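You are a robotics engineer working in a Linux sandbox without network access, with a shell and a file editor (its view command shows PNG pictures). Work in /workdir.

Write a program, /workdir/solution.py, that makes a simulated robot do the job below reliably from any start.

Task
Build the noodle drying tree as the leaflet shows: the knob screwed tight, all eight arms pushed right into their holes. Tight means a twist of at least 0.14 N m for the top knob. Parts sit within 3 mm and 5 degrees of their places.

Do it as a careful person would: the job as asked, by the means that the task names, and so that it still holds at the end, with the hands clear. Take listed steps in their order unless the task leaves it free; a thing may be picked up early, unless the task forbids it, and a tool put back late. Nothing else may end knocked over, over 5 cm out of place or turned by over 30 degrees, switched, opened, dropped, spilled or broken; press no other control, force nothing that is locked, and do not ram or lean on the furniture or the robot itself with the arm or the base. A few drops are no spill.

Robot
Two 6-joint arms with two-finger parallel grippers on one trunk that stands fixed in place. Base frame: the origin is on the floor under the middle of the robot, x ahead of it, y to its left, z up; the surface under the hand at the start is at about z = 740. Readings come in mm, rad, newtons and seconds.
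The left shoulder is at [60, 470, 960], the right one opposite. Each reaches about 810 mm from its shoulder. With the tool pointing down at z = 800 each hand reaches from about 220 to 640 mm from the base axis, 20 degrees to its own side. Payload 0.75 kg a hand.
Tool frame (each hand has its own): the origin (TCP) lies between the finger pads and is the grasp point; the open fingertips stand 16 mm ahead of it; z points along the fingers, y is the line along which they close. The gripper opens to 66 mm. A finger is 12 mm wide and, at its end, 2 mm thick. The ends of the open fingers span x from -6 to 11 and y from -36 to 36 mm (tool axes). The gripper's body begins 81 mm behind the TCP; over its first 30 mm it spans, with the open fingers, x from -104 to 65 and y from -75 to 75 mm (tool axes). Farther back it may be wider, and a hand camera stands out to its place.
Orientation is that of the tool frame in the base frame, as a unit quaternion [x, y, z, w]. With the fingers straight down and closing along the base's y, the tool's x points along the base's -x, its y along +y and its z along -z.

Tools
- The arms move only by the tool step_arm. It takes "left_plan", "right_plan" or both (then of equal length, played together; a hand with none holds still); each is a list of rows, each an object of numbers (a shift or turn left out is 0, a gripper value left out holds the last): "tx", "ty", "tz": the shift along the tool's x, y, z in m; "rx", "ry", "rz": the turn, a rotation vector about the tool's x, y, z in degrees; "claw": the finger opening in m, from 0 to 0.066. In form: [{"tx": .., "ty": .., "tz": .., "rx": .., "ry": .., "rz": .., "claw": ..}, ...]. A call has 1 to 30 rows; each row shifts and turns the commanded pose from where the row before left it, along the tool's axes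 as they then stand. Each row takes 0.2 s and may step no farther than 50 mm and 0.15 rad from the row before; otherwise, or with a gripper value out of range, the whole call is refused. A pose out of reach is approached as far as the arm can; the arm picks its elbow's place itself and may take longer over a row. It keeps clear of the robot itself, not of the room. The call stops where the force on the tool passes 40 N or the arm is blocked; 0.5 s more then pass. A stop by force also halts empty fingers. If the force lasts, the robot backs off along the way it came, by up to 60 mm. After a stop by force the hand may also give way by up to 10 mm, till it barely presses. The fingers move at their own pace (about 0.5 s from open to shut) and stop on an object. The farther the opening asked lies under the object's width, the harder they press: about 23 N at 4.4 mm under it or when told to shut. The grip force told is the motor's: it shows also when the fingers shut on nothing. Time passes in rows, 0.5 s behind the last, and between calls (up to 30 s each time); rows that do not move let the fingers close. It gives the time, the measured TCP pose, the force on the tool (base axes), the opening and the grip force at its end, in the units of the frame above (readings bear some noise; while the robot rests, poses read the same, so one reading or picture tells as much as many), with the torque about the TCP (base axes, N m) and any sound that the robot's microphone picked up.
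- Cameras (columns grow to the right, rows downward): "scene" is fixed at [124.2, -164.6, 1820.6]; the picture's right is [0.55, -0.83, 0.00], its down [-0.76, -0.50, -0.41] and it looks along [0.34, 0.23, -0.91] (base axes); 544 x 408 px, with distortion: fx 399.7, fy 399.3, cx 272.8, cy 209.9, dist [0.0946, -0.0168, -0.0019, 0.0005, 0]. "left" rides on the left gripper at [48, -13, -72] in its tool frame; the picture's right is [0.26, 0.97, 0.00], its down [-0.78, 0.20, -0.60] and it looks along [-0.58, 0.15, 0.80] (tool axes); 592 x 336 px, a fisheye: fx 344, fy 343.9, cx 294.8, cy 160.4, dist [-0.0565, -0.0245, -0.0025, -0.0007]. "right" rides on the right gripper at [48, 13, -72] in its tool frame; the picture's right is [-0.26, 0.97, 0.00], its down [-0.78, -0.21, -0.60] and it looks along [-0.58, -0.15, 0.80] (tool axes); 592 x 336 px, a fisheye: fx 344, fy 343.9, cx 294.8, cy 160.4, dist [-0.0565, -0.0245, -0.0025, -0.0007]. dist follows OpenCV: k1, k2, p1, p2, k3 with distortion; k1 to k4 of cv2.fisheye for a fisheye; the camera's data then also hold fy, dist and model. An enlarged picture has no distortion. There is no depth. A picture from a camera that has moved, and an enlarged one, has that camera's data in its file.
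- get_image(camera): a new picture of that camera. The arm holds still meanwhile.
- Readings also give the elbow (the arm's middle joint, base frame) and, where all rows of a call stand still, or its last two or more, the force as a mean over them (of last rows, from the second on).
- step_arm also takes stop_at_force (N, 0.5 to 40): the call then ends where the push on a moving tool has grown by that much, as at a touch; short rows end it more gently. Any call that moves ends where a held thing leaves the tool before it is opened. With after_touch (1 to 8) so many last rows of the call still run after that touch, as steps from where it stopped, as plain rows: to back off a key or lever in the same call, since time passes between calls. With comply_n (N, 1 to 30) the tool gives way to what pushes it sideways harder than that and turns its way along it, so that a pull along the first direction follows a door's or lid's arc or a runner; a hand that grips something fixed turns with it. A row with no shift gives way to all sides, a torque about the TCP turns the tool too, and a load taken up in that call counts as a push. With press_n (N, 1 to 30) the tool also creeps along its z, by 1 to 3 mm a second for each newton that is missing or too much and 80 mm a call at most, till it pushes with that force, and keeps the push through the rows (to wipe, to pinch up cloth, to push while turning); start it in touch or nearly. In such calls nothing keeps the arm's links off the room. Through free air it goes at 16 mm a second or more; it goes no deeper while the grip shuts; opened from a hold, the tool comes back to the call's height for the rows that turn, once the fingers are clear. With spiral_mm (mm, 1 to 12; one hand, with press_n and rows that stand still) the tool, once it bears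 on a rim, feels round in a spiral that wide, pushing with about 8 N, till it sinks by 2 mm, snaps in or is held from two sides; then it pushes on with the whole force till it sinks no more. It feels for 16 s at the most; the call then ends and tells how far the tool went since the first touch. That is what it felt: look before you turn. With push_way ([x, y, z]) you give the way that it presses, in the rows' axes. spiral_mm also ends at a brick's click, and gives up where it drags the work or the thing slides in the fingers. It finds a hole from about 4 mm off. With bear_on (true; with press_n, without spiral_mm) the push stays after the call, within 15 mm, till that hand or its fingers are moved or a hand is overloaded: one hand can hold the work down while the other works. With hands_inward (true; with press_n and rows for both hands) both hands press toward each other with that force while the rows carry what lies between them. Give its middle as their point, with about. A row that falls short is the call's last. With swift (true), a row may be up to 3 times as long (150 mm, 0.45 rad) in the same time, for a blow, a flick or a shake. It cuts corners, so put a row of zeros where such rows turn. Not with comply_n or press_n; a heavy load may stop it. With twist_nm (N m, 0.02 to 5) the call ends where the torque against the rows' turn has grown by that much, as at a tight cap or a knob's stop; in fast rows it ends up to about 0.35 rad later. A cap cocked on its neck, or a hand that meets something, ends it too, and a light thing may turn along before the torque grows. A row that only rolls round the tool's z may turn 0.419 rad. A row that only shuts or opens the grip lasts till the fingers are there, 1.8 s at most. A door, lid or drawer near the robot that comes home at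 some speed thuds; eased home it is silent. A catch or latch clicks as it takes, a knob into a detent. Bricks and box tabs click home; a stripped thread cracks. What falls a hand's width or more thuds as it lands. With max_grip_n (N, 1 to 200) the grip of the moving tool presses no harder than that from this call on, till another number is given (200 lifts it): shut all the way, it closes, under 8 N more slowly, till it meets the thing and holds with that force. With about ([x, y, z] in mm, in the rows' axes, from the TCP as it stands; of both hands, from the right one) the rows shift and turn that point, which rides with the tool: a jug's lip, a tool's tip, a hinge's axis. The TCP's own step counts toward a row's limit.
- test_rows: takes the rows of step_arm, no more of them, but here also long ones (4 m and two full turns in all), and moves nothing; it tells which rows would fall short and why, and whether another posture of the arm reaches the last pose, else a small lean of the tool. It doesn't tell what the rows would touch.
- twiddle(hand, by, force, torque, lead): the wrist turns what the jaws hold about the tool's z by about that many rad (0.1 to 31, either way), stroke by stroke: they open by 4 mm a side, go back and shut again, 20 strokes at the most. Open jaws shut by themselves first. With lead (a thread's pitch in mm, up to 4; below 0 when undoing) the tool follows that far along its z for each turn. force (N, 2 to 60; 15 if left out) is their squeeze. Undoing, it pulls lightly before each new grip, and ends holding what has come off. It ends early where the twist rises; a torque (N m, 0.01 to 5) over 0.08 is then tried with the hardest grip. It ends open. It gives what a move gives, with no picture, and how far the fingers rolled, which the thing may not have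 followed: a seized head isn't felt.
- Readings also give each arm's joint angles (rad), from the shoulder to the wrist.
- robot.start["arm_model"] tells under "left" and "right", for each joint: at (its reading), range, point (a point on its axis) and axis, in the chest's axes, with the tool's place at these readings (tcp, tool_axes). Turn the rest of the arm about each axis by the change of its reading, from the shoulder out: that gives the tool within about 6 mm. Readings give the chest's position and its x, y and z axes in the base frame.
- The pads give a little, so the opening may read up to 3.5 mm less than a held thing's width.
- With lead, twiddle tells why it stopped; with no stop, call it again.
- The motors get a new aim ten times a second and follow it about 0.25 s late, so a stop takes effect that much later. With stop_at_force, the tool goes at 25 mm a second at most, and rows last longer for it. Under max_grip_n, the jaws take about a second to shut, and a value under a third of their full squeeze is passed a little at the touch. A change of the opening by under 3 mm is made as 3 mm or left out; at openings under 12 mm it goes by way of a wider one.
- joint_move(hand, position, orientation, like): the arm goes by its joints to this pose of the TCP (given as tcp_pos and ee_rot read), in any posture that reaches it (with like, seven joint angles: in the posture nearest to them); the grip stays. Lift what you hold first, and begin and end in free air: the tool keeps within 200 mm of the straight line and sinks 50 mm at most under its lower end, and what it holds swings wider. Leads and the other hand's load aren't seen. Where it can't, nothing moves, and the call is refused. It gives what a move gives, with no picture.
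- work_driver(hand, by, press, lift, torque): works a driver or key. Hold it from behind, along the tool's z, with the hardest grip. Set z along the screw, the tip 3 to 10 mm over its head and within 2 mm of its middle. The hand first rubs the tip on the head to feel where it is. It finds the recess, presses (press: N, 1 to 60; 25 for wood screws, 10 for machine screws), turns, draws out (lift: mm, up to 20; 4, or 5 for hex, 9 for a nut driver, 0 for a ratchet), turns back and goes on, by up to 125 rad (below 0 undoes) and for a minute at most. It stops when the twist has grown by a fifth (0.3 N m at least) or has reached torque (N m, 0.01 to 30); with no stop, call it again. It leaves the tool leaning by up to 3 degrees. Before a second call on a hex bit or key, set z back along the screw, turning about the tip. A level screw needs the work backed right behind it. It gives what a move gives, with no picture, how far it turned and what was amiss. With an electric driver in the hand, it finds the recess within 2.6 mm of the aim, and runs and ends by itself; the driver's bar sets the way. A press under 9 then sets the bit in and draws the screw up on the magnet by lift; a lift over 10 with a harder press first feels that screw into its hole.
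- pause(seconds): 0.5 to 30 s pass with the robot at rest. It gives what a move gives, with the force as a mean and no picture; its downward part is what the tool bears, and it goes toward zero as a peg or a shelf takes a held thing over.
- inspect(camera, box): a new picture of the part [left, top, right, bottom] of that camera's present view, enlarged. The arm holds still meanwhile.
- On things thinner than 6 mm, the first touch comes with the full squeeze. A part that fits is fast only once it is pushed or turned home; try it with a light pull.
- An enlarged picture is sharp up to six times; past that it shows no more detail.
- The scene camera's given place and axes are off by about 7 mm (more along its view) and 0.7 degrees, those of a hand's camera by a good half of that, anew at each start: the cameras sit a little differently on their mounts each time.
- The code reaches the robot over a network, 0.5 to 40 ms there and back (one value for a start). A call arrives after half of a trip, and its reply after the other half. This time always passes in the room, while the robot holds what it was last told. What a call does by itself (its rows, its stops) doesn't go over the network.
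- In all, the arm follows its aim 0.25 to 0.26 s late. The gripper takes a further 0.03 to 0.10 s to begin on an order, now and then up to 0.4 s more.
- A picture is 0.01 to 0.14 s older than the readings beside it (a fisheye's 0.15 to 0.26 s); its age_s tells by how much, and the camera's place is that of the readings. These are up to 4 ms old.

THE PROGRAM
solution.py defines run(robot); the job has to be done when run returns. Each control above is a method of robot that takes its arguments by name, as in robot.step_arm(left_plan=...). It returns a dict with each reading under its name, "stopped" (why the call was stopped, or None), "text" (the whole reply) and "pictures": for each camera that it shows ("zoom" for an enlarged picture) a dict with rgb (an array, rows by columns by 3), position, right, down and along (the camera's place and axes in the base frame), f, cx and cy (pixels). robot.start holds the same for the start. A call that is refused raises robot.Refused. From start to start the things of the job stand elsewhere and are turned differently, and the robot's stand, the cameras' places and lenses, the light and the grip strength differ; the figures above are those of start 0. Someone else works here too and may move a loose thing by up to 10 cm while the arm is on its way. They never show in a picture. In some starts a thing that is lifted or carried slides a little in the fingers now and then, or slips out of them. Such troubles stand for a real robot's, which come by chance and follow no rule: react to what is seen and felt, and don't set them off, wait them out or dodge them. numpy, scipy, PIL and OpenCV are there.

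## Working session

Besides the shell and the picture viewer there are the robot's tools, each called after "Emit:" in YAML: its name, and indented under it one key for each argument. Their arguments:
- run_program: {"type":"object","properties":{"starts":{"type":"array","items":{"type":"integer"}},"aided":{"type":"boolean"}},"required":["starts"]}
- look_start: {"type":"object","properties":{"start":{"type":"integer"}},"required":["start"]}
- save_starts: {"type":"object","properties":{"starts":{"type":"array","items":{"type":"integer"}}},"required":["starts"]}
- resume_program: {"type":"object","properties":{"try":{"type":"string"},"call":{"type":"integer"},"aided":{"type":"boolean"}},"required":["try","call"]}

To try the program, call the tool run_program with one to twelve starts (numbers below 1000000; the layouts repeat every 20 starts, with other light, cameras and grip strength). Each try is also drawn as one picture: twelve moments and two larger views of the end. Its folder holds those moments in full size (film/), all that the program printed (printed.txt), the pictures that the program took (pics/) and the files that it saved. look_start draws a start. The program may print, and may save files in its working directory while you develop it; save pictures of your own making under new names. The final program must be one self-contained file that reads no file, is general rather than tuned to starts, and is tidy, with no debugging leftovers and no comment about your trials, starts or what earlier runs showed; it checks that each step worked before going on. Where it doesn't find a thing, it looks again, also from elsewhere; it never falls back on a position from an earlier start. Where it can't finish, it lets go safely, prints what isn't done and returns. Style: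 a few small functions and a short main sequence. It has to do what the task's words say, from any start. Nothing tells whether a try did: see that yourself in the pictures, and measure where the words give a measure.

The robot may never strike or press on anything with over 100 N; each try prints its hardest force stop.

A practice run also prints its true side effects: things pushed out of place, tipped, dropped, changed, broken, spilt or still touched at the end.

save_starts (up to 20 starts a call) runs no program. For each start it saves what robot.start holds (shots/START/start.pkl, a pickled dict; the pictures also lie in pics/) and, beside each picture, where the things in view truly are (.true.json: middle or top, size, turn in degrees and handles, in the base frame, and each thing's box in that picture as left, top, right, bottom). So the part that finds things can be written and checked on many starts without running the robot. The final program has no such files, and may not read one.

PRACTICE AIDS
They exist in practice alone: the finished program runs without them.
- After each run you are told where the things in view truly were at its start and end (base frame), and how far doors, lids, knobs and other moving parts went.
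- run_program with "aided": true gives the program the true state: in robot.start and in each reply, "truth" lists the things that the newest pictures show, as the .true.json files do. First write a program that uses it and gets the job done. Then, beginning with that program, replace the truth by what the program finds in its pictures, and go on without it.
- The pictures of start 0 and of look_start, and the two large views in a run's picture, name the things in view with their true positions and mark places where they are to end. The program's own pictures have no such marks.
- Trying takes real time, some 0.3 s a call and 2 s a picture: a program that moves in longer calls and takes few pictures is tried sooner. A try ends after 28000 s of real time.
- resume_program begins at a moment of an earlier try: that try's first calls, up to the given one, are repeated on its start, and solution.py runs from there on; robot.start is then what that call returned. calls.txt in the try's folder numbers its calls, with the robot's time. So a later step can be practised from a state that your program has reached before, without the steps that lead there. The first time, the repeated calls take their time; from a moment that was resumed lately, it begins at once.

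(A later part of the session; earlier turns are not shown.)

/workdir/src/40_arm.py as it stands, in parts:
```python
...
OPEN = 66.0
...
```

```bash
cd /workdir; cat runs/047_start0/printed.txt | cut -c1-200
```

```text
1882 start hub [427.  92. 884.] 0 165.0 knob [428.0, 92.0, 984.0] [(81.7, 881.0, 36), (84.9, 880.0, 18), (89.2, 878.0, 19), (82.3, 881.0, 18)]
1910 to 4 got 5.5 hub [427.  92. 884.] 0 165.0 knob [428.0, 92.0, 984.0] [(81.7, 881.0, 36), (84.9, 880.0, 18), (89.2, 878.0, 19), (82.3, 881.0, 18)]
1912 to 1 got 2.5 hub [427.  92. 884.] 0 166.0 knob [427.0, 92.0, 984.0] [(82.0, 881.0, 36), (84.6, 881.0, 18), (89.2, 878.0, 19), (82.3, 881.0, 18)]
1914 to -2 got -1.4 hub [425.  90. 884.] 1 167.0 knob [425.0, 88.0, 984.0] [(82.5, 882.0, 38), (84.4, 883.0, 18), (89.6, 876.0, 19), (81.7, 881.0, 20)]
1916 to -5 got -2.7 hub [425.  89. 884.] 2 167.0 knob [424.0, 86.0, 984.0] [(81.5, 882.0, 38), (84.4, 883.0, 18), (89.6, 875.0, 19), (82.7, 881.0, 20)]
1936 waited hub [422.  89. 885.] 2 167.0 knob [419.0, 86.0, 984.0] [(82.5, 884.0, 38), (84.4, 884.0, 20), (89.3, 875.0, 18), (81.7, 879.0, 20)]
1957 waited hub [422.  89. 885.] 2 167.0 knob [419.0, 86.0, 984.0] [(82.5, 883.0, 38), (84.4, 884.0, 19), (89.3, 875.0, 18), (81.5, 880.0, 20)]
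1960 to 5 got 5.3 hub [426.  92. 884.] 0 167.0 knob [425.0, 91.0, 984.0] [(81.5, 881.0, 36), (84.2, 880.0, 18), (89.6, 878.0, 19), (82.5, 881.0, 18)]
1963 to -5 got -2.8 hub [425.  89. 884.] 2 167.0 knob [424.0, 86.0, 984.0] [(81.5, 882.0, 38), (84.2, 883.0, 18), (89.3, 876.0, 19), (82.5, 881.0, 20)]
1966 to 5 got 4.6 hub [426.  92. 884.] 0 167.0 knob [426.0, 91.0, 984.0] [(81.5, 881.0, 36), (84.2, 880.0, 18), (89.6, 878.0, 19), (82.5, 881.0, 18)]
1969 to -5 got -4.3 hub [424.  88. 884.] 2 167.0 knob [423.0, 85.0, 984.0] [(82.2, 882.0, 38), (85.1, 884.0, 18), (89.3, 875.0, 19), (81.7, 881.0, 20)]
1972 to 5 got 3.6 hub [426.  92. 884.] 0 167.0 knob [426.0, 91.0, 984.0] [(81.5, 881.0, 36), (84.2, 880.0, 18), (90.5, 878.0, 19), (82.5, 881.0, 18)]
1975 to -5 got -3.8 hub [424.  88. 884.] 2 167.0 knob [423.0, 85.0, 984.0] [(82.2, 882.0, 38), (85.1, 883.0, 18), (89.3, 875.0, 19), (81.7, 881.0, 20)]
fast
1977 to 5 got 4.5 hub [426.  92. 884.] 0 167.0 knob [426.0, 91.0, 984.0] [(81.5, 881.0, 36), (84.2, 880.0, 18), (89.6, 878.0, 19), (82.5, 881.0, 18)]
1978 to -5 got -3.5 hub [424.  89. 884.] 2 167.0 knob [423.0, 86.0, 984.0] [(82.5, 882.0, 38), (84.4, 883.0, 18), (89.3, 875.0, 19), (81.5, 881.0, 20)]
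1979 to 5 got 3.7 hub [426.  92. 884.] 0 167.0 knob [426.0, 91.0, 984.0] [(81.5, 881.0, 36), (84.2, 880.0, 18), (89.6, 878.0, 19), (82.5, 881.0, 18)]
1981 to -5 got -4.1 hub [424.  88. 884.] 2 167.0 knob [423.0, 85.0, 984.0] [(82.2, 882.0, 38), (85.1, 883.0, 18), (89.3, 875.0, 19), (81.7, 881.0, 20)]
1982 to 5 got 4.6 hub [426.  92. 884.] 0 167.0 knob [426.0, 91.0, 984.0] [(81.5, 881.0, 36), (84.2, 880.0, 18), (89.6, 878.0, 19), (82.5, 881.0, 18)]
1983 to -5 got -3.5 hub [424.  89. 884.] 2 167.0 knob [423.0, 86.0, 984.0] [(82.5, 882.0, 38), (84.4, 883.0, 18), (89.3, 875.0, 19), (81.5, 881.0, 20)]
1985 to 5 got 4.7 hub [426.  92. 884.] 0 167.0 knob [426.0, 91.0, 984.0] [(81.5, 881.0, 36), (84.2, 880.0, 18), (89.6, 878.0, 19), (82.5, 881.0, 18)]
1986 to -5 got -3.4 hub [424.  89. 884.] 2 167.0 knob [423.0, 86.0, 984.0] [(82.5, 882.0, 38), (84.4, 883.0, 18), (89.3, 875.0, 19), (81.5, 881.0, 20)]
far
1988 to 5 got 3.6 hub [426.  92. 884.] 0 167.0 knob [425.0, 91.0, 984.0] [(81.5, 881.0, 36), (84.2, 880.0, 18), (90.5, 878.0, 19), (82.5, 881.0, 18)]
1990 to -14 got -9.2 hub [421.  87. 885.] 3 167.0 knob [417.0, 83.0, 984.0] [(81.3, 884.0, 39), (85.1, 886.0, 20), (89.3, 874.0, 18), (82.7, 879.0, 21)]
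1992 to 5 got 4.6 hub [426.  92. 884.] 0 167.0 knob [425.0, 91.0, 984.0] [(81.5, 881.0, 36), (84.2, 880.0, 18), (90.2, 877.0, 19), (82.5, 881.0, 18)]
1995 to -14 got -8.7 hub [422.  86. 885.] 3 167.0 knob [418.0, 81.0, 984.0] [(81.3, 884.0, 39), (85.1, 886.0, 19), (89.6, 873.0, 19), (82.7, 880.0, 21)]
1997 to 5 got 3.5 hub [426.  91. 884.] 0 167.0 knob [425.0, 91.0, 984.0] [(81.3, 881.0, 36), (86.1, 880.0, 18), (89.3, 877.0, 19), (82.7, 881.0, 18)]
1999 to -14 got -8.3 hub [422.  86. 885.] 3 168.0 knob [418.0, 82.0, 984.0] [(82.0, 883.0, 39), (86.1, 886.0, 19), (82.5, 880.0, 21)]
2002 to 10 got 10.1 hub [426.  91. 884.] 0 168.0 knob [425.0, 91.0, 984.0] [(81.3, 881.0, 36), (85.9, 880.0, 18), (82.5, 881.0, 18)]
```

```bash
cd /workdir
sed -n '/CHECKPOINT 9 /,$p' runs/043_start4/log.txt | grep -v "fit locate\|locate dowel\|^     gap\|fit take\|\] base \[\|fit height" | cut -c1-210 | head -90
```

```text
CHECKPOINT 9 at call 647 t=1191 cpu=62
[655 t1214 c64] take dowel left lean 60 h 61 open 25 at [482.29 -84.96 762.67]
       fit sight base 0.72 d [ 0.79  1.93 -0.28] [ 0.   -0.    0.66] | dowel 0.89 d [-2.16 -0.15 -0.04] [-0.71  1.65 -1.25]
[701 t1305 c67]   height 10.6 off [-0.68  0.86] F [ 9.3 -3.7 -4. ]  | TRUE dowel [422.0, 103.0, 885.0] y-157.0 t25 [879.0, 892.0]
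[704 t1309 c67]   height 0.5 off [-1.16  0.69] F [17.5 -6.8 -3.4]  | TRUE dowel [412.0, 97.0, 885.0] y-157.0 t25 [879.0, 892.0]
       fit is_seated base 0.60 d [0.86 1.73 0.  ] [0.   0.   0.01] | dowel 0.87 d [ 0.49  2.62 -0.  ] [-0.   0.   1.4]
[715 t1330 c68] seated dowel True [-0.  0.  0.]  | TRUE post [339.0, 68.0, 863.0] y-156.0 t0 [748.0, 977.0] | TRUE dowel [414.0, 100.0, 881.0] y-157.0 t25 [873.0, 890.0]
CHECKPOINT 10 at call 715 t=1330 cpu=68
[721 t1346 c69] take dowel right lean 60 h 20 open 25 at [ 485.24 -122.33  762.56]
       fit sight base 0.75 d [-0.58 -0.4   0.12] [0.  0.  0.3] | dowel 0.86 d [ 1.41 -1.23 -0.28] [-0.06 -0.02  0.06]
[759 t1411 c71]   height 9.5 off [0.59 0.2 ] F [-11.  -11.4   0.6]  | TRUE dowel [374.0, -16.0, 884.0] y113.0 t1 [879.0, 888.0]
[762 t1415 c71]   height -2.0 off [-0.1   3.59] F [-10.3 -12.3   1.4]  | TRUE dowel [370.0, -5.0, 884.0] y113.0 t1 [880.0, 889.0]
       fit is_seated base 0.62 d [0.07 0.93 0.  ] [ 0.    0.   -0.19] | dowel 0.00 d [-0.56  2.54 -0.  ] [ 0.   -0.    1.21]
[772 t1434 c72] seated dowel True [0. 0. 0.]  | TRUE post [338.0, 68.0, 863.0] y-156.0 t0 [748.0, 977.0] | TRUE dowel [370.0, -7.0, 881.0] y113.0 t3 [873.0, 889.0]
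CHECKPOINT 11 at call 772 t=1434 cpu=72
[776 t1440 c72] take dowel right lean 90 h -4 open 25 at [ 485.92 -157.27  763.34]
       fit sight base 0.60 d [-1.64 -1.1   1.06] [ 0.   0.  -0.6] | dowel 0.66 d [0.35 0.93 0.08] [ 0.02 -0.   -0.05]
[815 t1507 c76]   height 9.2 off [-0.02 -1.71] F [ 1.9 21.8 -5.2]  | TRUE dowel [301.0, 152.0, 884.0] y-67.0 t61 [878.0, 890.0]
[818 t1510 c76]   height -1.9 off [-0.64 -0.8 ] F [ 2.8 20.3 -6.6]  | TRUE dowel [303.0, 141.0, 884.0] y-66.0 t61 [878.0, 890.0]
       fit is_seated base 0.52 d [-0.11  0.01  0.  ] [-0.    0.    0.84] | dowel 0.69 d [-0.43  0.69  0.  ] [0.   0.   0.52]
[832 t1545 c78] seated dowel True [ 0.  0. -0.]  | TRUE post [338.0, 68.0, 863.0] y-156.0 t1 [748.0, 977.0] | TRUE dowel [304.0, 142.0, 881.0] y-66.0 t59 [872.0, 891.0]
CHECKPOINT 12 at call 832 t=1545 cpu=78
[838 t1559 c78] take dowel right lean 75 h 17 open 25 at [ 487.03 -192.14  763.57]
       fit sight base 0.71 d [ 3.15  0.86 -0.19] [-0.   -0.   -0.07] | dowel 0.71 d [ 1.73  0.46 -0.54] [-0.34  0.78 -0.47]
[875 t1622 c81]   height 7.6 off [ 0.67 12.33] F [ -4.5 -14.8  -1. ]  | TRUE dowel [256.0, 31.0, 883.0] y25.0 t1 [877.0, 889.0]
[878 t1628 c82]   height -3.9 off [ 0.39 -3.84] F [ -4.4 -17.   -0.3]  | TRUE dowel [262.0, 46.0, 884.0] y18.0 t1 [879.0, 890.0]
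       fit is_seated base 0.47 d [ 0.81 -0.26  0.  ] [-0.    0.   -0.48] | dowel 0.00 d [ 1.55 -2.27  0.  ] [ 0.  -0.  -1.5]
[892 t1661 c83] seated dowel True [0. 0. 0.]  | TRUE post [339.0, 69.0, 863.0] y-158.0 t0 [748.0, 977.0] | TRUE dowel [261.0, 43.0, 881.0] y18.0 t3 [873.0, 889.0]
CHECKPOINT 13 at call 892 t=1661 cpu=83
[899 t1676 c83] take dowel right lean 75 h 26 open 25 at [ 487.48 -227.12  763.64]
       fit sight base 0.78 d [-0.99 -0.03  1.73] [0.   0.   0.22] | dowel 0.82 d [-0.72  0.63  0.42] [ 0.12  0.18 -0.46]
[937 t1739 c86]   height 12.3 off [-1.   -1.46] F [15.4 11.9 -0.6]  | TRUE dowel [424.0, 33.0, 949.0] y-23.0 t45 [942.0, 955.0]
[940 t1743 c86]   height -2.3 off [-0.51  1.91] F [12.8 11.6 -2.2]  | TRUE dowel [411.0, 40.0, 948.0] y-23.0 t45 [941.0, 955.0]
       fit is_seated base 0.67 d [ 1.12 -2.48  0.  ] [-0.   -0.   -0.02] | dowel 0.77 d [-0.65  2.4   0.  ] [ 0.   -0.    3.63]
[954 t1776 c87] seated dowel True [ 0.  0. -0.]  | TRUE post [339.0, 69.0, 863.0] y-156.0 t0 [748.0, 977.0] | TRUE dowel [414.0, 38.0, 945.0] y-23.0 t45 [936.0, 955.0]
CHECKPOINT 14 at call 954 t=1776 cpu=87
[961 t1791 c88] take dowel right lean 70 h 26 open 25 at [ 488.27 -261.77  763.3 ]
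[977 t1819 c89] take dowel left lean 60 h 50 open 25 at [ 451.8     0.26 1029.42]
       fit sight base 0.49 d [ 1.1  -0.63  0.2 ] [0.   0.   0.26] | dowel 0.86 d [ 0.25  0.52 -0.03] [ 0.11 -0.04  0.14]
[1022 t1898 c92]   height 16.1 off [-0.24  0.47] F [1.3 0.5 3.7]  | TRUE dowel [376.0, 153.0, 947.0] y67.0 t16 [940.0, 954.0]
[1025 t1904 c93]   height 6.1 off [-1.65 -0.81] F [16.7 -7.7 -0.4]  | TRUE dowel [373.0, 146.0, 948.0] y68.0 t15 [942.0, 955.0]
[1028 t1907 c93]   height -1.6 off [-0.98 -0.34] F [15.9 -6.1 -0.4]  | TRUE dowel [370.0, 139.0, 948.0] y69.0 t15 [942.0, 954.0]
       fit is_seated base 0.60 d [-1.01  2.56  0.  ] [0.   0.   0.02] | dowel 0.47 d [-1.78  4.63  0.  ] [-0.    0.    1.54]
[1038 t1929 c94] seated dowel True [0. 0. 0.]  | TRUE post [339.0, 68.0, 863.0] y-157.0 t0 [748.0, 977.0] | TRUE dowel [369.0, 143.0, 945.0] y69.0 t18 [936.0, 954.0]
CHECKPOINT 15 at call 1038 t=1929 cpu=94
[1044 t1943 c94] take dowel right lean 75 h 17 open 25 at [ 488.84 -296.73  763.59]
       fit sight base 0.74 d [-0.01 -0.55  0.73] [ 0.    0.   -0.08] | dowel 0.81 d [ 1.02  1.57 -0.16] [ 0.31 -0.1   0.15]
[1078 t1997 c97]   height 9.8 off [0.12 0.99] F [ -5.9 -11.6  -2.7]  | TRUE dowel [304.0, -17.0, 948.0] y67.0 t1 [943.0, 952.0]
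[1081 t2001 c97]   height -0.3 off [-0.65 -0.25] F [ -6.6 -12.3  -2.4]  | TRUE dowel [309.0, -6.0, 948.0] y67.0 t1 [943.0, 953.0]
       fit is_seated base 0.54 d [ 0.31 -1.49  0.  ] [ 0.    0.   -0.33] | dowel 0.24 d [-0.65  1.02  0.  ] [ 0.   -0.    1.88]
[1091 t2018 c98] seated dowel False [0.   0.   2.42]  | TRUE post [339.0, 68.0, 863.0] y-157.0 t0 [748.0, 977.0] | TRUE dowel [307.0, -8.0, 945.0] y67.0 t3 [937.0, 953.0]
[1091 t2018 c98] take dowel right lean 60 h 20 open 25 at [310.6  -6.9 948. ]
Trying again: no place for the left camera.
     at counted>mount>seat_part>sight>watch
       fit sight base 0.11 d [-0.9  -3.5   0.99] [-0.   -0.   -1.29] | dowel 0.13 d [2.01 5.21 0.08] [ 2.11 -0.86  1.89]
       fit sight base 0.13 d [ 8.2   0.39 -0.51] [ 0.   -0.   -0.48] | dowel 0.15 d [  6.16  11.79 -10.22] [ 6.44 -2.67  4.34]
Trying again: the dowel or the tree is not seen where it should be.
     at counted>mount>seat_part>sight>measure
[1129 t2083 c102] sweep [342.89  71.1  756.  ]
[1159 t2125 c104] take dowel right lean 75 h 17 open 25 at [ 490.1  -330.71  763.04]
       fit sight base 0.60 d [-1.25 -0.2   0.03] [ 0.    0.   -0.08] | dowel 0.54 d [ 1.4  -0.51  0.44] [-0.88  0.3  -0.97]
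[1201 t2192 c107]   height 15.7 off [ 4.68 -1.29] F [ -5.3 -12.   -1.4]  | TRUE dowel [332.0, -57.0, 947.0] y65.0 t20 [938.0, 955.0] | TRUE dowel [343.0, -73.0, 948.0] y72.0 t18 [939.0, 957.0]
[1204 t2198 c107]   height 15.1 off [0.8  1.07] F [ -6.2 -10.4  -1.6]  | TRUE dowel [337.0, -53.0, 951.0] y65.0 t20 [945.0, 957.0] | TRUE dowel [349.0, -70.0, 951.0] y73.0 t18 [944.0, 958.0]
Trying again: the dowel did not go in.
     at counted>mount>seat_part>enter
       fit sight base 0.63 d [-6.3  -3.3   0.57] [-0.   -0.   -0.06] | dowel 0.75 d [ 2.01 -1.84  4.7 ] [-0.04  0.02  1.09]
[1237 t2258 c110]   height 15.7 off [5.68 3.9 ] F [ -7.1 -13.4  -2. ]  | TRUE dowel [336.0, -57.0, 947.0] y66.0 t19 [939.0, 956.0] | TRUE dowel [347.0, -74.0, 949.0] y73.0 t19 [942.0, 957.0]
[1240 t2264 c111]   height 13.5 off [0.63 1.38] F [ -6.5 -10.4  -0.1]  | TRUE dowel [342.0, -53.0, 951.0] y68.0 t20 [945.0, 957.0] | TRUE dowel [350.0, -69.0, 955.0] y71.0 t18 [946.0, 963.0]
Trying again: the dowel did not go in.
     at counted>mount>seat_part>enter
       fit sight base 0.57 d [-4.18 -2.48 -5.19] [-0.   -0.    0.02] | dowel 0.80 d [1.94 0.66 4.97] [-2.84  0.84 -0.01]
[1274 t2326 c114]   height 15.2 off [-0.75  3.75] F [ -5.6 -14.4  -1.5]  | TRUE dowel [333.0, -57.0, 946.0] y65.0 t20 [938.0, 955.0] | TRUE dowel [341.0, -73.0, 947.0] y70.0 t3 [942.0, 952.0]
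[1277 t2331 c114]   height 13.8 off [-1.09  4.99] F [ 0.4 -3.2 -6.9]  | TRUE dowel [334.0, -53.0, 949.0] y63.0 t22 [942.0, 956.0] | TRUE dowel [343.0, -69.0, 948.0] y69.0 t3 [943.0, 953.0]
Trying again: the dowel did not go in.
     at counted>mount>seat_part>enter
       fit sight base 0.38 d [-4.47 -4.21 -2.18] [ 0. -0. -0.] | dowel 0.26 d [-3.   -4.02 -3.78] [-2.48  0.98  2.65]
       fit sight base 0.49 d [-6.41 -0.96 -3.77] [ 0.   -0.   -0.14] | dowel 0.34 d [ -0.64  -0.04 -14.52] [ 5.3  -2.13  6.49]
[1311 t2394 c118]   height 12.1 off [0.15 1.41] F [ -6.5 -12.3  -2.1]  | TRUE dowel [338.0, -58.0, 946.0] y66.0 t20 [937.0, 956.0] | TRUE dowel [336.0, -67.0, 958.0] y58.0 t18 [945.0, 970.0]
[1314 t2398 c118]   height 0.5 off [-1.35  4.99] F [ -9.1 -18.   -1.6]  | TRUE dowel [344.0, -55.0, 948.0] y69.0 t19 [940.0, 956.0] | TRUE dowel [346.0, -57.0, 958.0] y54.0 t18 [944.0, 973.0]
       fit is_seated base 0.71 d [-2.54 -1.24  0.  ] [-0.   -0.    0.18] | dowel 0.00 d [-5.39  4.49  0.  ] [-0.   -0.    4.47]
[1324 t2416 c119] seated dowel True [0. 0. 0.]  | TRUE post [371.0, 14.0, 863.0] y-151.0 t0 [748.0, 977.0] | TRUE dowel [341.0, -68.0, 943.0] y69.0 t19 [931.0, 954.0]
CHECKPOINT 16 at call 1324 t=2416 cpu=119
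[1324 t2416 c119] sweep [298.25 -37.92 740.  ]
Trying again: no hand can take the dowel.
     at counted>mount>fetch>pick
Trying again: no hand can take the dowel.
     at counted>mount>fetch>pick
Trying again: no hand can take the dowel.
     at counted>mount>fetch>pick
Trying again: no hand can take the dowel.
```

```bash
cd /workdir; sed -n '/CHECKPOINT 9 /,$p' runs/043_start1/log.txt | grep -v "fit locate\|locate dowel\|^     gap\|fit take\|\] base \[\|fit height\|fit is_seat" | cut -c1-200 | head -60
```

```text
CHECKPOINT 9 at call 688 t=1237 cpu=69
[698 t1263 c70] take dowel left lean 75 h 19 open 18 at [530.27 -60.46 762.64]
       fit sight base 0.83 d [-1.26 -0.39 -0.27] [ 0.    0.   -0.37] | dowel 0.84 d [ 1.24 -1.17  0.04] [ 0.09 -0.58 -0.71]
[738 t1336 c73]   height 11.3 off [ 0.18 -0.67] F [13.3 -3.8 -7.6]  | TRUE dowel [472.0, 100.0, 883.0] y-174.0 t121 [877.0, 890.0]
[741 t1340 c73]   height 0.7 off [-1.1   1.46] F [13.3 -4.2 -7.8]  | TRUE dowel [459.0, 99.0, 885.0] y-174.0 t120 [879.0, 891.0]
[754 t1370 c74] seated dowel True [0. 0. 0.]  | TRUE post [380.0, 91.0, 863.0] y-84.0 t1 [748.0, 977.0] | TRUE dowel [466.0, 101.0, 879.0] y-173.0 t54 [868.0, 891.0]
CHECKPOINT 10 at call 754 t=1370 cpu=74
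[761 t1386 c75] take dowel right lean 60 h 20 open 25 at [523.83 -95.48 763.16]
       fit sight base 0.71 d [3.98 2.14 0.12] [-0.   -0.    0.34] | dowel 0.80 d [0.88 1.   0.14] [ 0.33  0.07 -0.51]
[798 t1446 c77]   height 9.9 off [-0.19  2.26] F [-10.6  -9.5  -0.5]  | TRUE dowel [392.0, 1.0, 884.0] y98.0 t0 [879.0, 889.0]
[801 t1450 c77]   height 1.6 off [-0.25  5.64] F [ -9.8 -10.2   2.3]  | TRUE dowel [389.0, 12.0, 885.0] y97.0 t0 [880.0, 889.0]
[804 t1454 c78]   height 1.4 off [-0.72  5.5 ] F [13.9  8.3 -0.9]  | TRUE dowel [388.0, 16.0, 885.0] y94.0 t0 [880.0, 890.0]
[807 t1458 c78]   height -1.7 off [-1.69 11.53] F [-10.6 -22.8   4.8]  | TRUE dowel [392.0, 19.0, 887.0] y95.0 t1 [881.0, 892.0]
[822 t1492 c79] seated dowel True [ 0.  0. -0.]  | TRUE post [382.0, 92.0, 863.0] y-84.0 t1 [748.0, 977.0] | TRUE dowel [391.0, 12.0, 881.0] y96.0 t3 [873.0, 889.0]
CHECKPOINT 11 at call 822 t=1492 cpu=79
[829 t1509 c80] take dowel right lean 62 h 29 open 25 at [ 517.78 -130.72  762.96]
[845 t1538 c81] take dowel left lean 60 h 50 open 25 at [ 490.45   -1.8  1027.65]
       fit sight base 0.77 d [ 0.81 -4.48  0.29] [-0.   -0.   -0.25] | dowel 0.78 d [1.31 0.94 0.26] [-0.7  -0.08  0.17]
[890 t1618 c84]   height 8.6 off [-1.94 -2.5 ] F [-11.3   4.    3.4]  | TRUE dowel [375.0, 182.0, 885.0] y95.0 t30 [879.0, 892.0]
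[893 t1622 c84]   height -3.4 off [-0.95 -0.  ] F [2.5 2.  4.3]  | TRUE dowel [374.0, 170.0, 884.0] y97.0 t30 [877.0, 891.0]
[903 t1643 c85] seated dowel True [ 0. -0.  0.]  | TRUE post [382.0, 91.0, 863.0] y-84.0 t0 [748.0, 977.0] | TRUE dowel [373.0, 172.0, 881.0] y97.0 t29 [872.0, 890.0]
CHECKPOINT 12 at call 903 t=1643 cpu=85
[909 t1658 c85] take dowel right lean 60 h 20 open 25 at [ 511.85 -164.97  763.03]
       fit sight base 0.83 d [-1.12 -1.14 -0.47] [ 0.   -0.    0.29] | dowel 0.74 d [-1.21  0.05 -0.92] [ 0.   -0.53  0.32]
[949 t1732 c89]   height 9.5 off [-0.22  1.98] F [ -4.8 -17.6  -1. ]  | TRUE dowel [292.0, 82.0, 885.0] y7.0 t2 [880.0, 890.0]
[952 t1736 c90]   height 0.9 off [-0.    0.46] F [ -5.3 -19.7  -2.2]  | TRUE dowel [303.0, 86.0, 885.0] y6.0 t1 [880.0, 890.0]
[966 t1770 c91] seated dowel False [ 0.   -0.    4.98]  | TRUE post [382.0, 92.0, 863.0] y-85.0 t0 [748.0, 977.0] | TRUE dowel [301.0, 84.0, 881.0] y6.0 t3 [873.0, 889.0]
[966 t1770 c92] take dowel left lean 60 h 20 open 25 at [298.    89.11 884.  ]
       fit sight base 0.80 d [-3.34 -0.39 -0.74] [-0.   -0.    0.04] | dowel 0.78 d [ 3.02  0.6  -3.68] [ 0.31 -2.46 -0.36]
[995 t1816 c94]   height -2.8 off [-0.2  -6.02] F [ 0.  -2.1 -7.6]  | TRUE dowel [302.0, 83.0, 885.0] y6.0 t1 [880.0, 890.0]
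[1005 t1837 c95] seated dowel True [0. 0. 0.]  | TRUE post [382.0, 92.0, 862.0] y-84.0 t0 [748.0, 977.0] | TRUE dowel [301.0, 83.0, 881.0] y6.0 t3 [873.0, 889.0]
CHECKPOINT 13 at call 1005 t=1837 cpu=95
[1011 t1852 c95] take dowel right lean 60 h 20 open 25 at [ 505.52 -199.76  763.47]
       fit sight base 0.85 d [-1.2  -0.96 -0.8 ] [-0.   -0.    0.23] | dowel 0.80 d [-0.11  0.75  0.03] [-0.31 -0.35  0.46]
[1051 t1919 c98]   height 12.9 off [-0.8 -3.4] F [11.8  7.  -5.9]  | TRUE dowel [449.0, 30.0, 948.0] y137.0 t74 [941.0, 955.0]
[1054 t1923 c98]   height -2.8 off [-0.88 -0.11] F [-6.6 -6.2  3.1]  | TRUE dowel [440.0, 43.0, 948.0] y138.0 t74 [943.0, 954.0]
[1069 t1958 c100] seated dowel True [0. 0. 0.]  | TRUE post [381.0, 92.0, 862.0] y-84.0 t0 [748.0, 977.0] | TRUE dowel [445.0, 37.0, 944.0] y139.0 t72 [935.0, 954.0]
CHECKPOINT 14 at call 1069 t=1958 cpu=100
[1076 t1974 c100] take dowel right lean 55 h 28 open 25 at [ 499.61 -234.12  763.43]
[1099 t2022 c102] take dowel left lean 60 h 50 open 25 at [ 489.18   -1.05 1029.31]
       fit sight base 0.70 d [ 1.18 -1.01 -0.34] [0.  0.  0.1] | dowel 0.87 d [ 1.49  0.82 -0.6 ] [ 0.44 -0.37 -0.15]
[1145 t2101 c104]   height 13.5 off [-0.25 -1.08] F [18.4 -7.   0.1]  | TRUE dowel [443.0, 160.0, 948.0] y49.0 t14 [941.0, 954.0]
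[1148 t2106 c105]   height 4.6 off [ 0.58 -4.8 ] F [16.2 -7.6  0.5]  | TRUE dowel [438.0, 157.0, 947.0] y49.0 t14 [940.0, 953.0]
[1151 t2110 c105]   height 1.6 off [-0.68  1.59] F [15.1 -5.9  0. ]  | TRUE dowel [431.0, 154.0, 948.0] y52.0 t15 [941.0, 955.0]
[1154 t2114 c105]   height -2.0 off [-1.7   1.42] F [-14.1   8.7   0.8]  | TRUE dowel [429.0, 149.0, 949.0] y50.0 t15 [943.0, 955.0]
[1164 t2137 c106] seated dowel True [ 0. -0.  0.]  | TRUE post [381.0, 91.0, 863.0] y-84.0 t0 [748.0, 977.0] | TRUE dowel [434.0, 155.0, 945.0] y50.0 t17 [935.0, 954.0]
CHECKPOINT 15 at call 1164 t=2137 cpu=106
[1170 t2151 c107] take dowel right lean 75 h 17 open 25 at [ 493.92 -267.09  762.97]
       fit sight base 0.70 d [ 3.44  2.11 -5.7 ] [ 0.    0.   -0.21] | dowel 0.79 d [ 0.96  1.14 -1.58] [-1.05  0.8   0.29]
[1206 t2210 c110]   height 14.8 off [1.21 4.89] F [ -7.8 -13.6  -2.8]  | TRUE dowel [322.0, 22.0, 944.0] y49.0 t2 [938.0, 951.0]
[1209 t2215 c110]   height 2.8 off [-1.23  3.94] F [-1.   0.2 -6.5]  | TRUE dowel [322.0, 31.0, 947.0] y45.0 t2 [941.0, 954.0]
[1212 t2219 c111]   height 0.8 off [-1.23  1.31] F [ -7.  -14.4  -2.6]  | TRUE dowel [323.0, 37.0, 948.0] y44.0 t1 [942.0, 954.0]
[1225 t2249 c112] seated dowel False [0.   0.   4.92]  | TRUE post [382.0, 93.0, 863.0] y-85.0 t0 [748.0, 977.0] | TRUE dowel [323.0, 31.0, 944.0] y46.0 t4 [935.0, 953.0]
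[1225 t2249 c112] take dowel left lean 75 h 26 open 25 at [324.62  33.77 948.  ]
Trying again: no place for the right camera.
     at counted>mount>seat_part>sight>watch
       fit sight base 0.53 d [-2.61  2.15  0.06] [-0.    0.   -2.36] | dowel 0.20 d [1.   2.38 2.98] [ 2.08 -1.93 -4.09]
       fit sight base 0.30 d [-19.48   4.2   -9.2 ] [ 0.    0.   -6.52] | dowel 0.54 d [-5.12 -7.63 -0.58] [-0.86  0.83  3.32]
[1265 t2316 c118]   height 9.8 off [0.37 1.91] F [  1.3 -13.8  -0.3]  | TRUE dowel [299.0, 41.0, 938.0] y43.0 t16 [922.0, 954.0]
[1269 t2326 c119]   height 7.5 off [-3.55 -3.55] F [ 0.4 -8.8  1. ]  | TRUE dowel [307.0, 49.0, 943.0] y39.0 t12 [932.0, 955.0]
```

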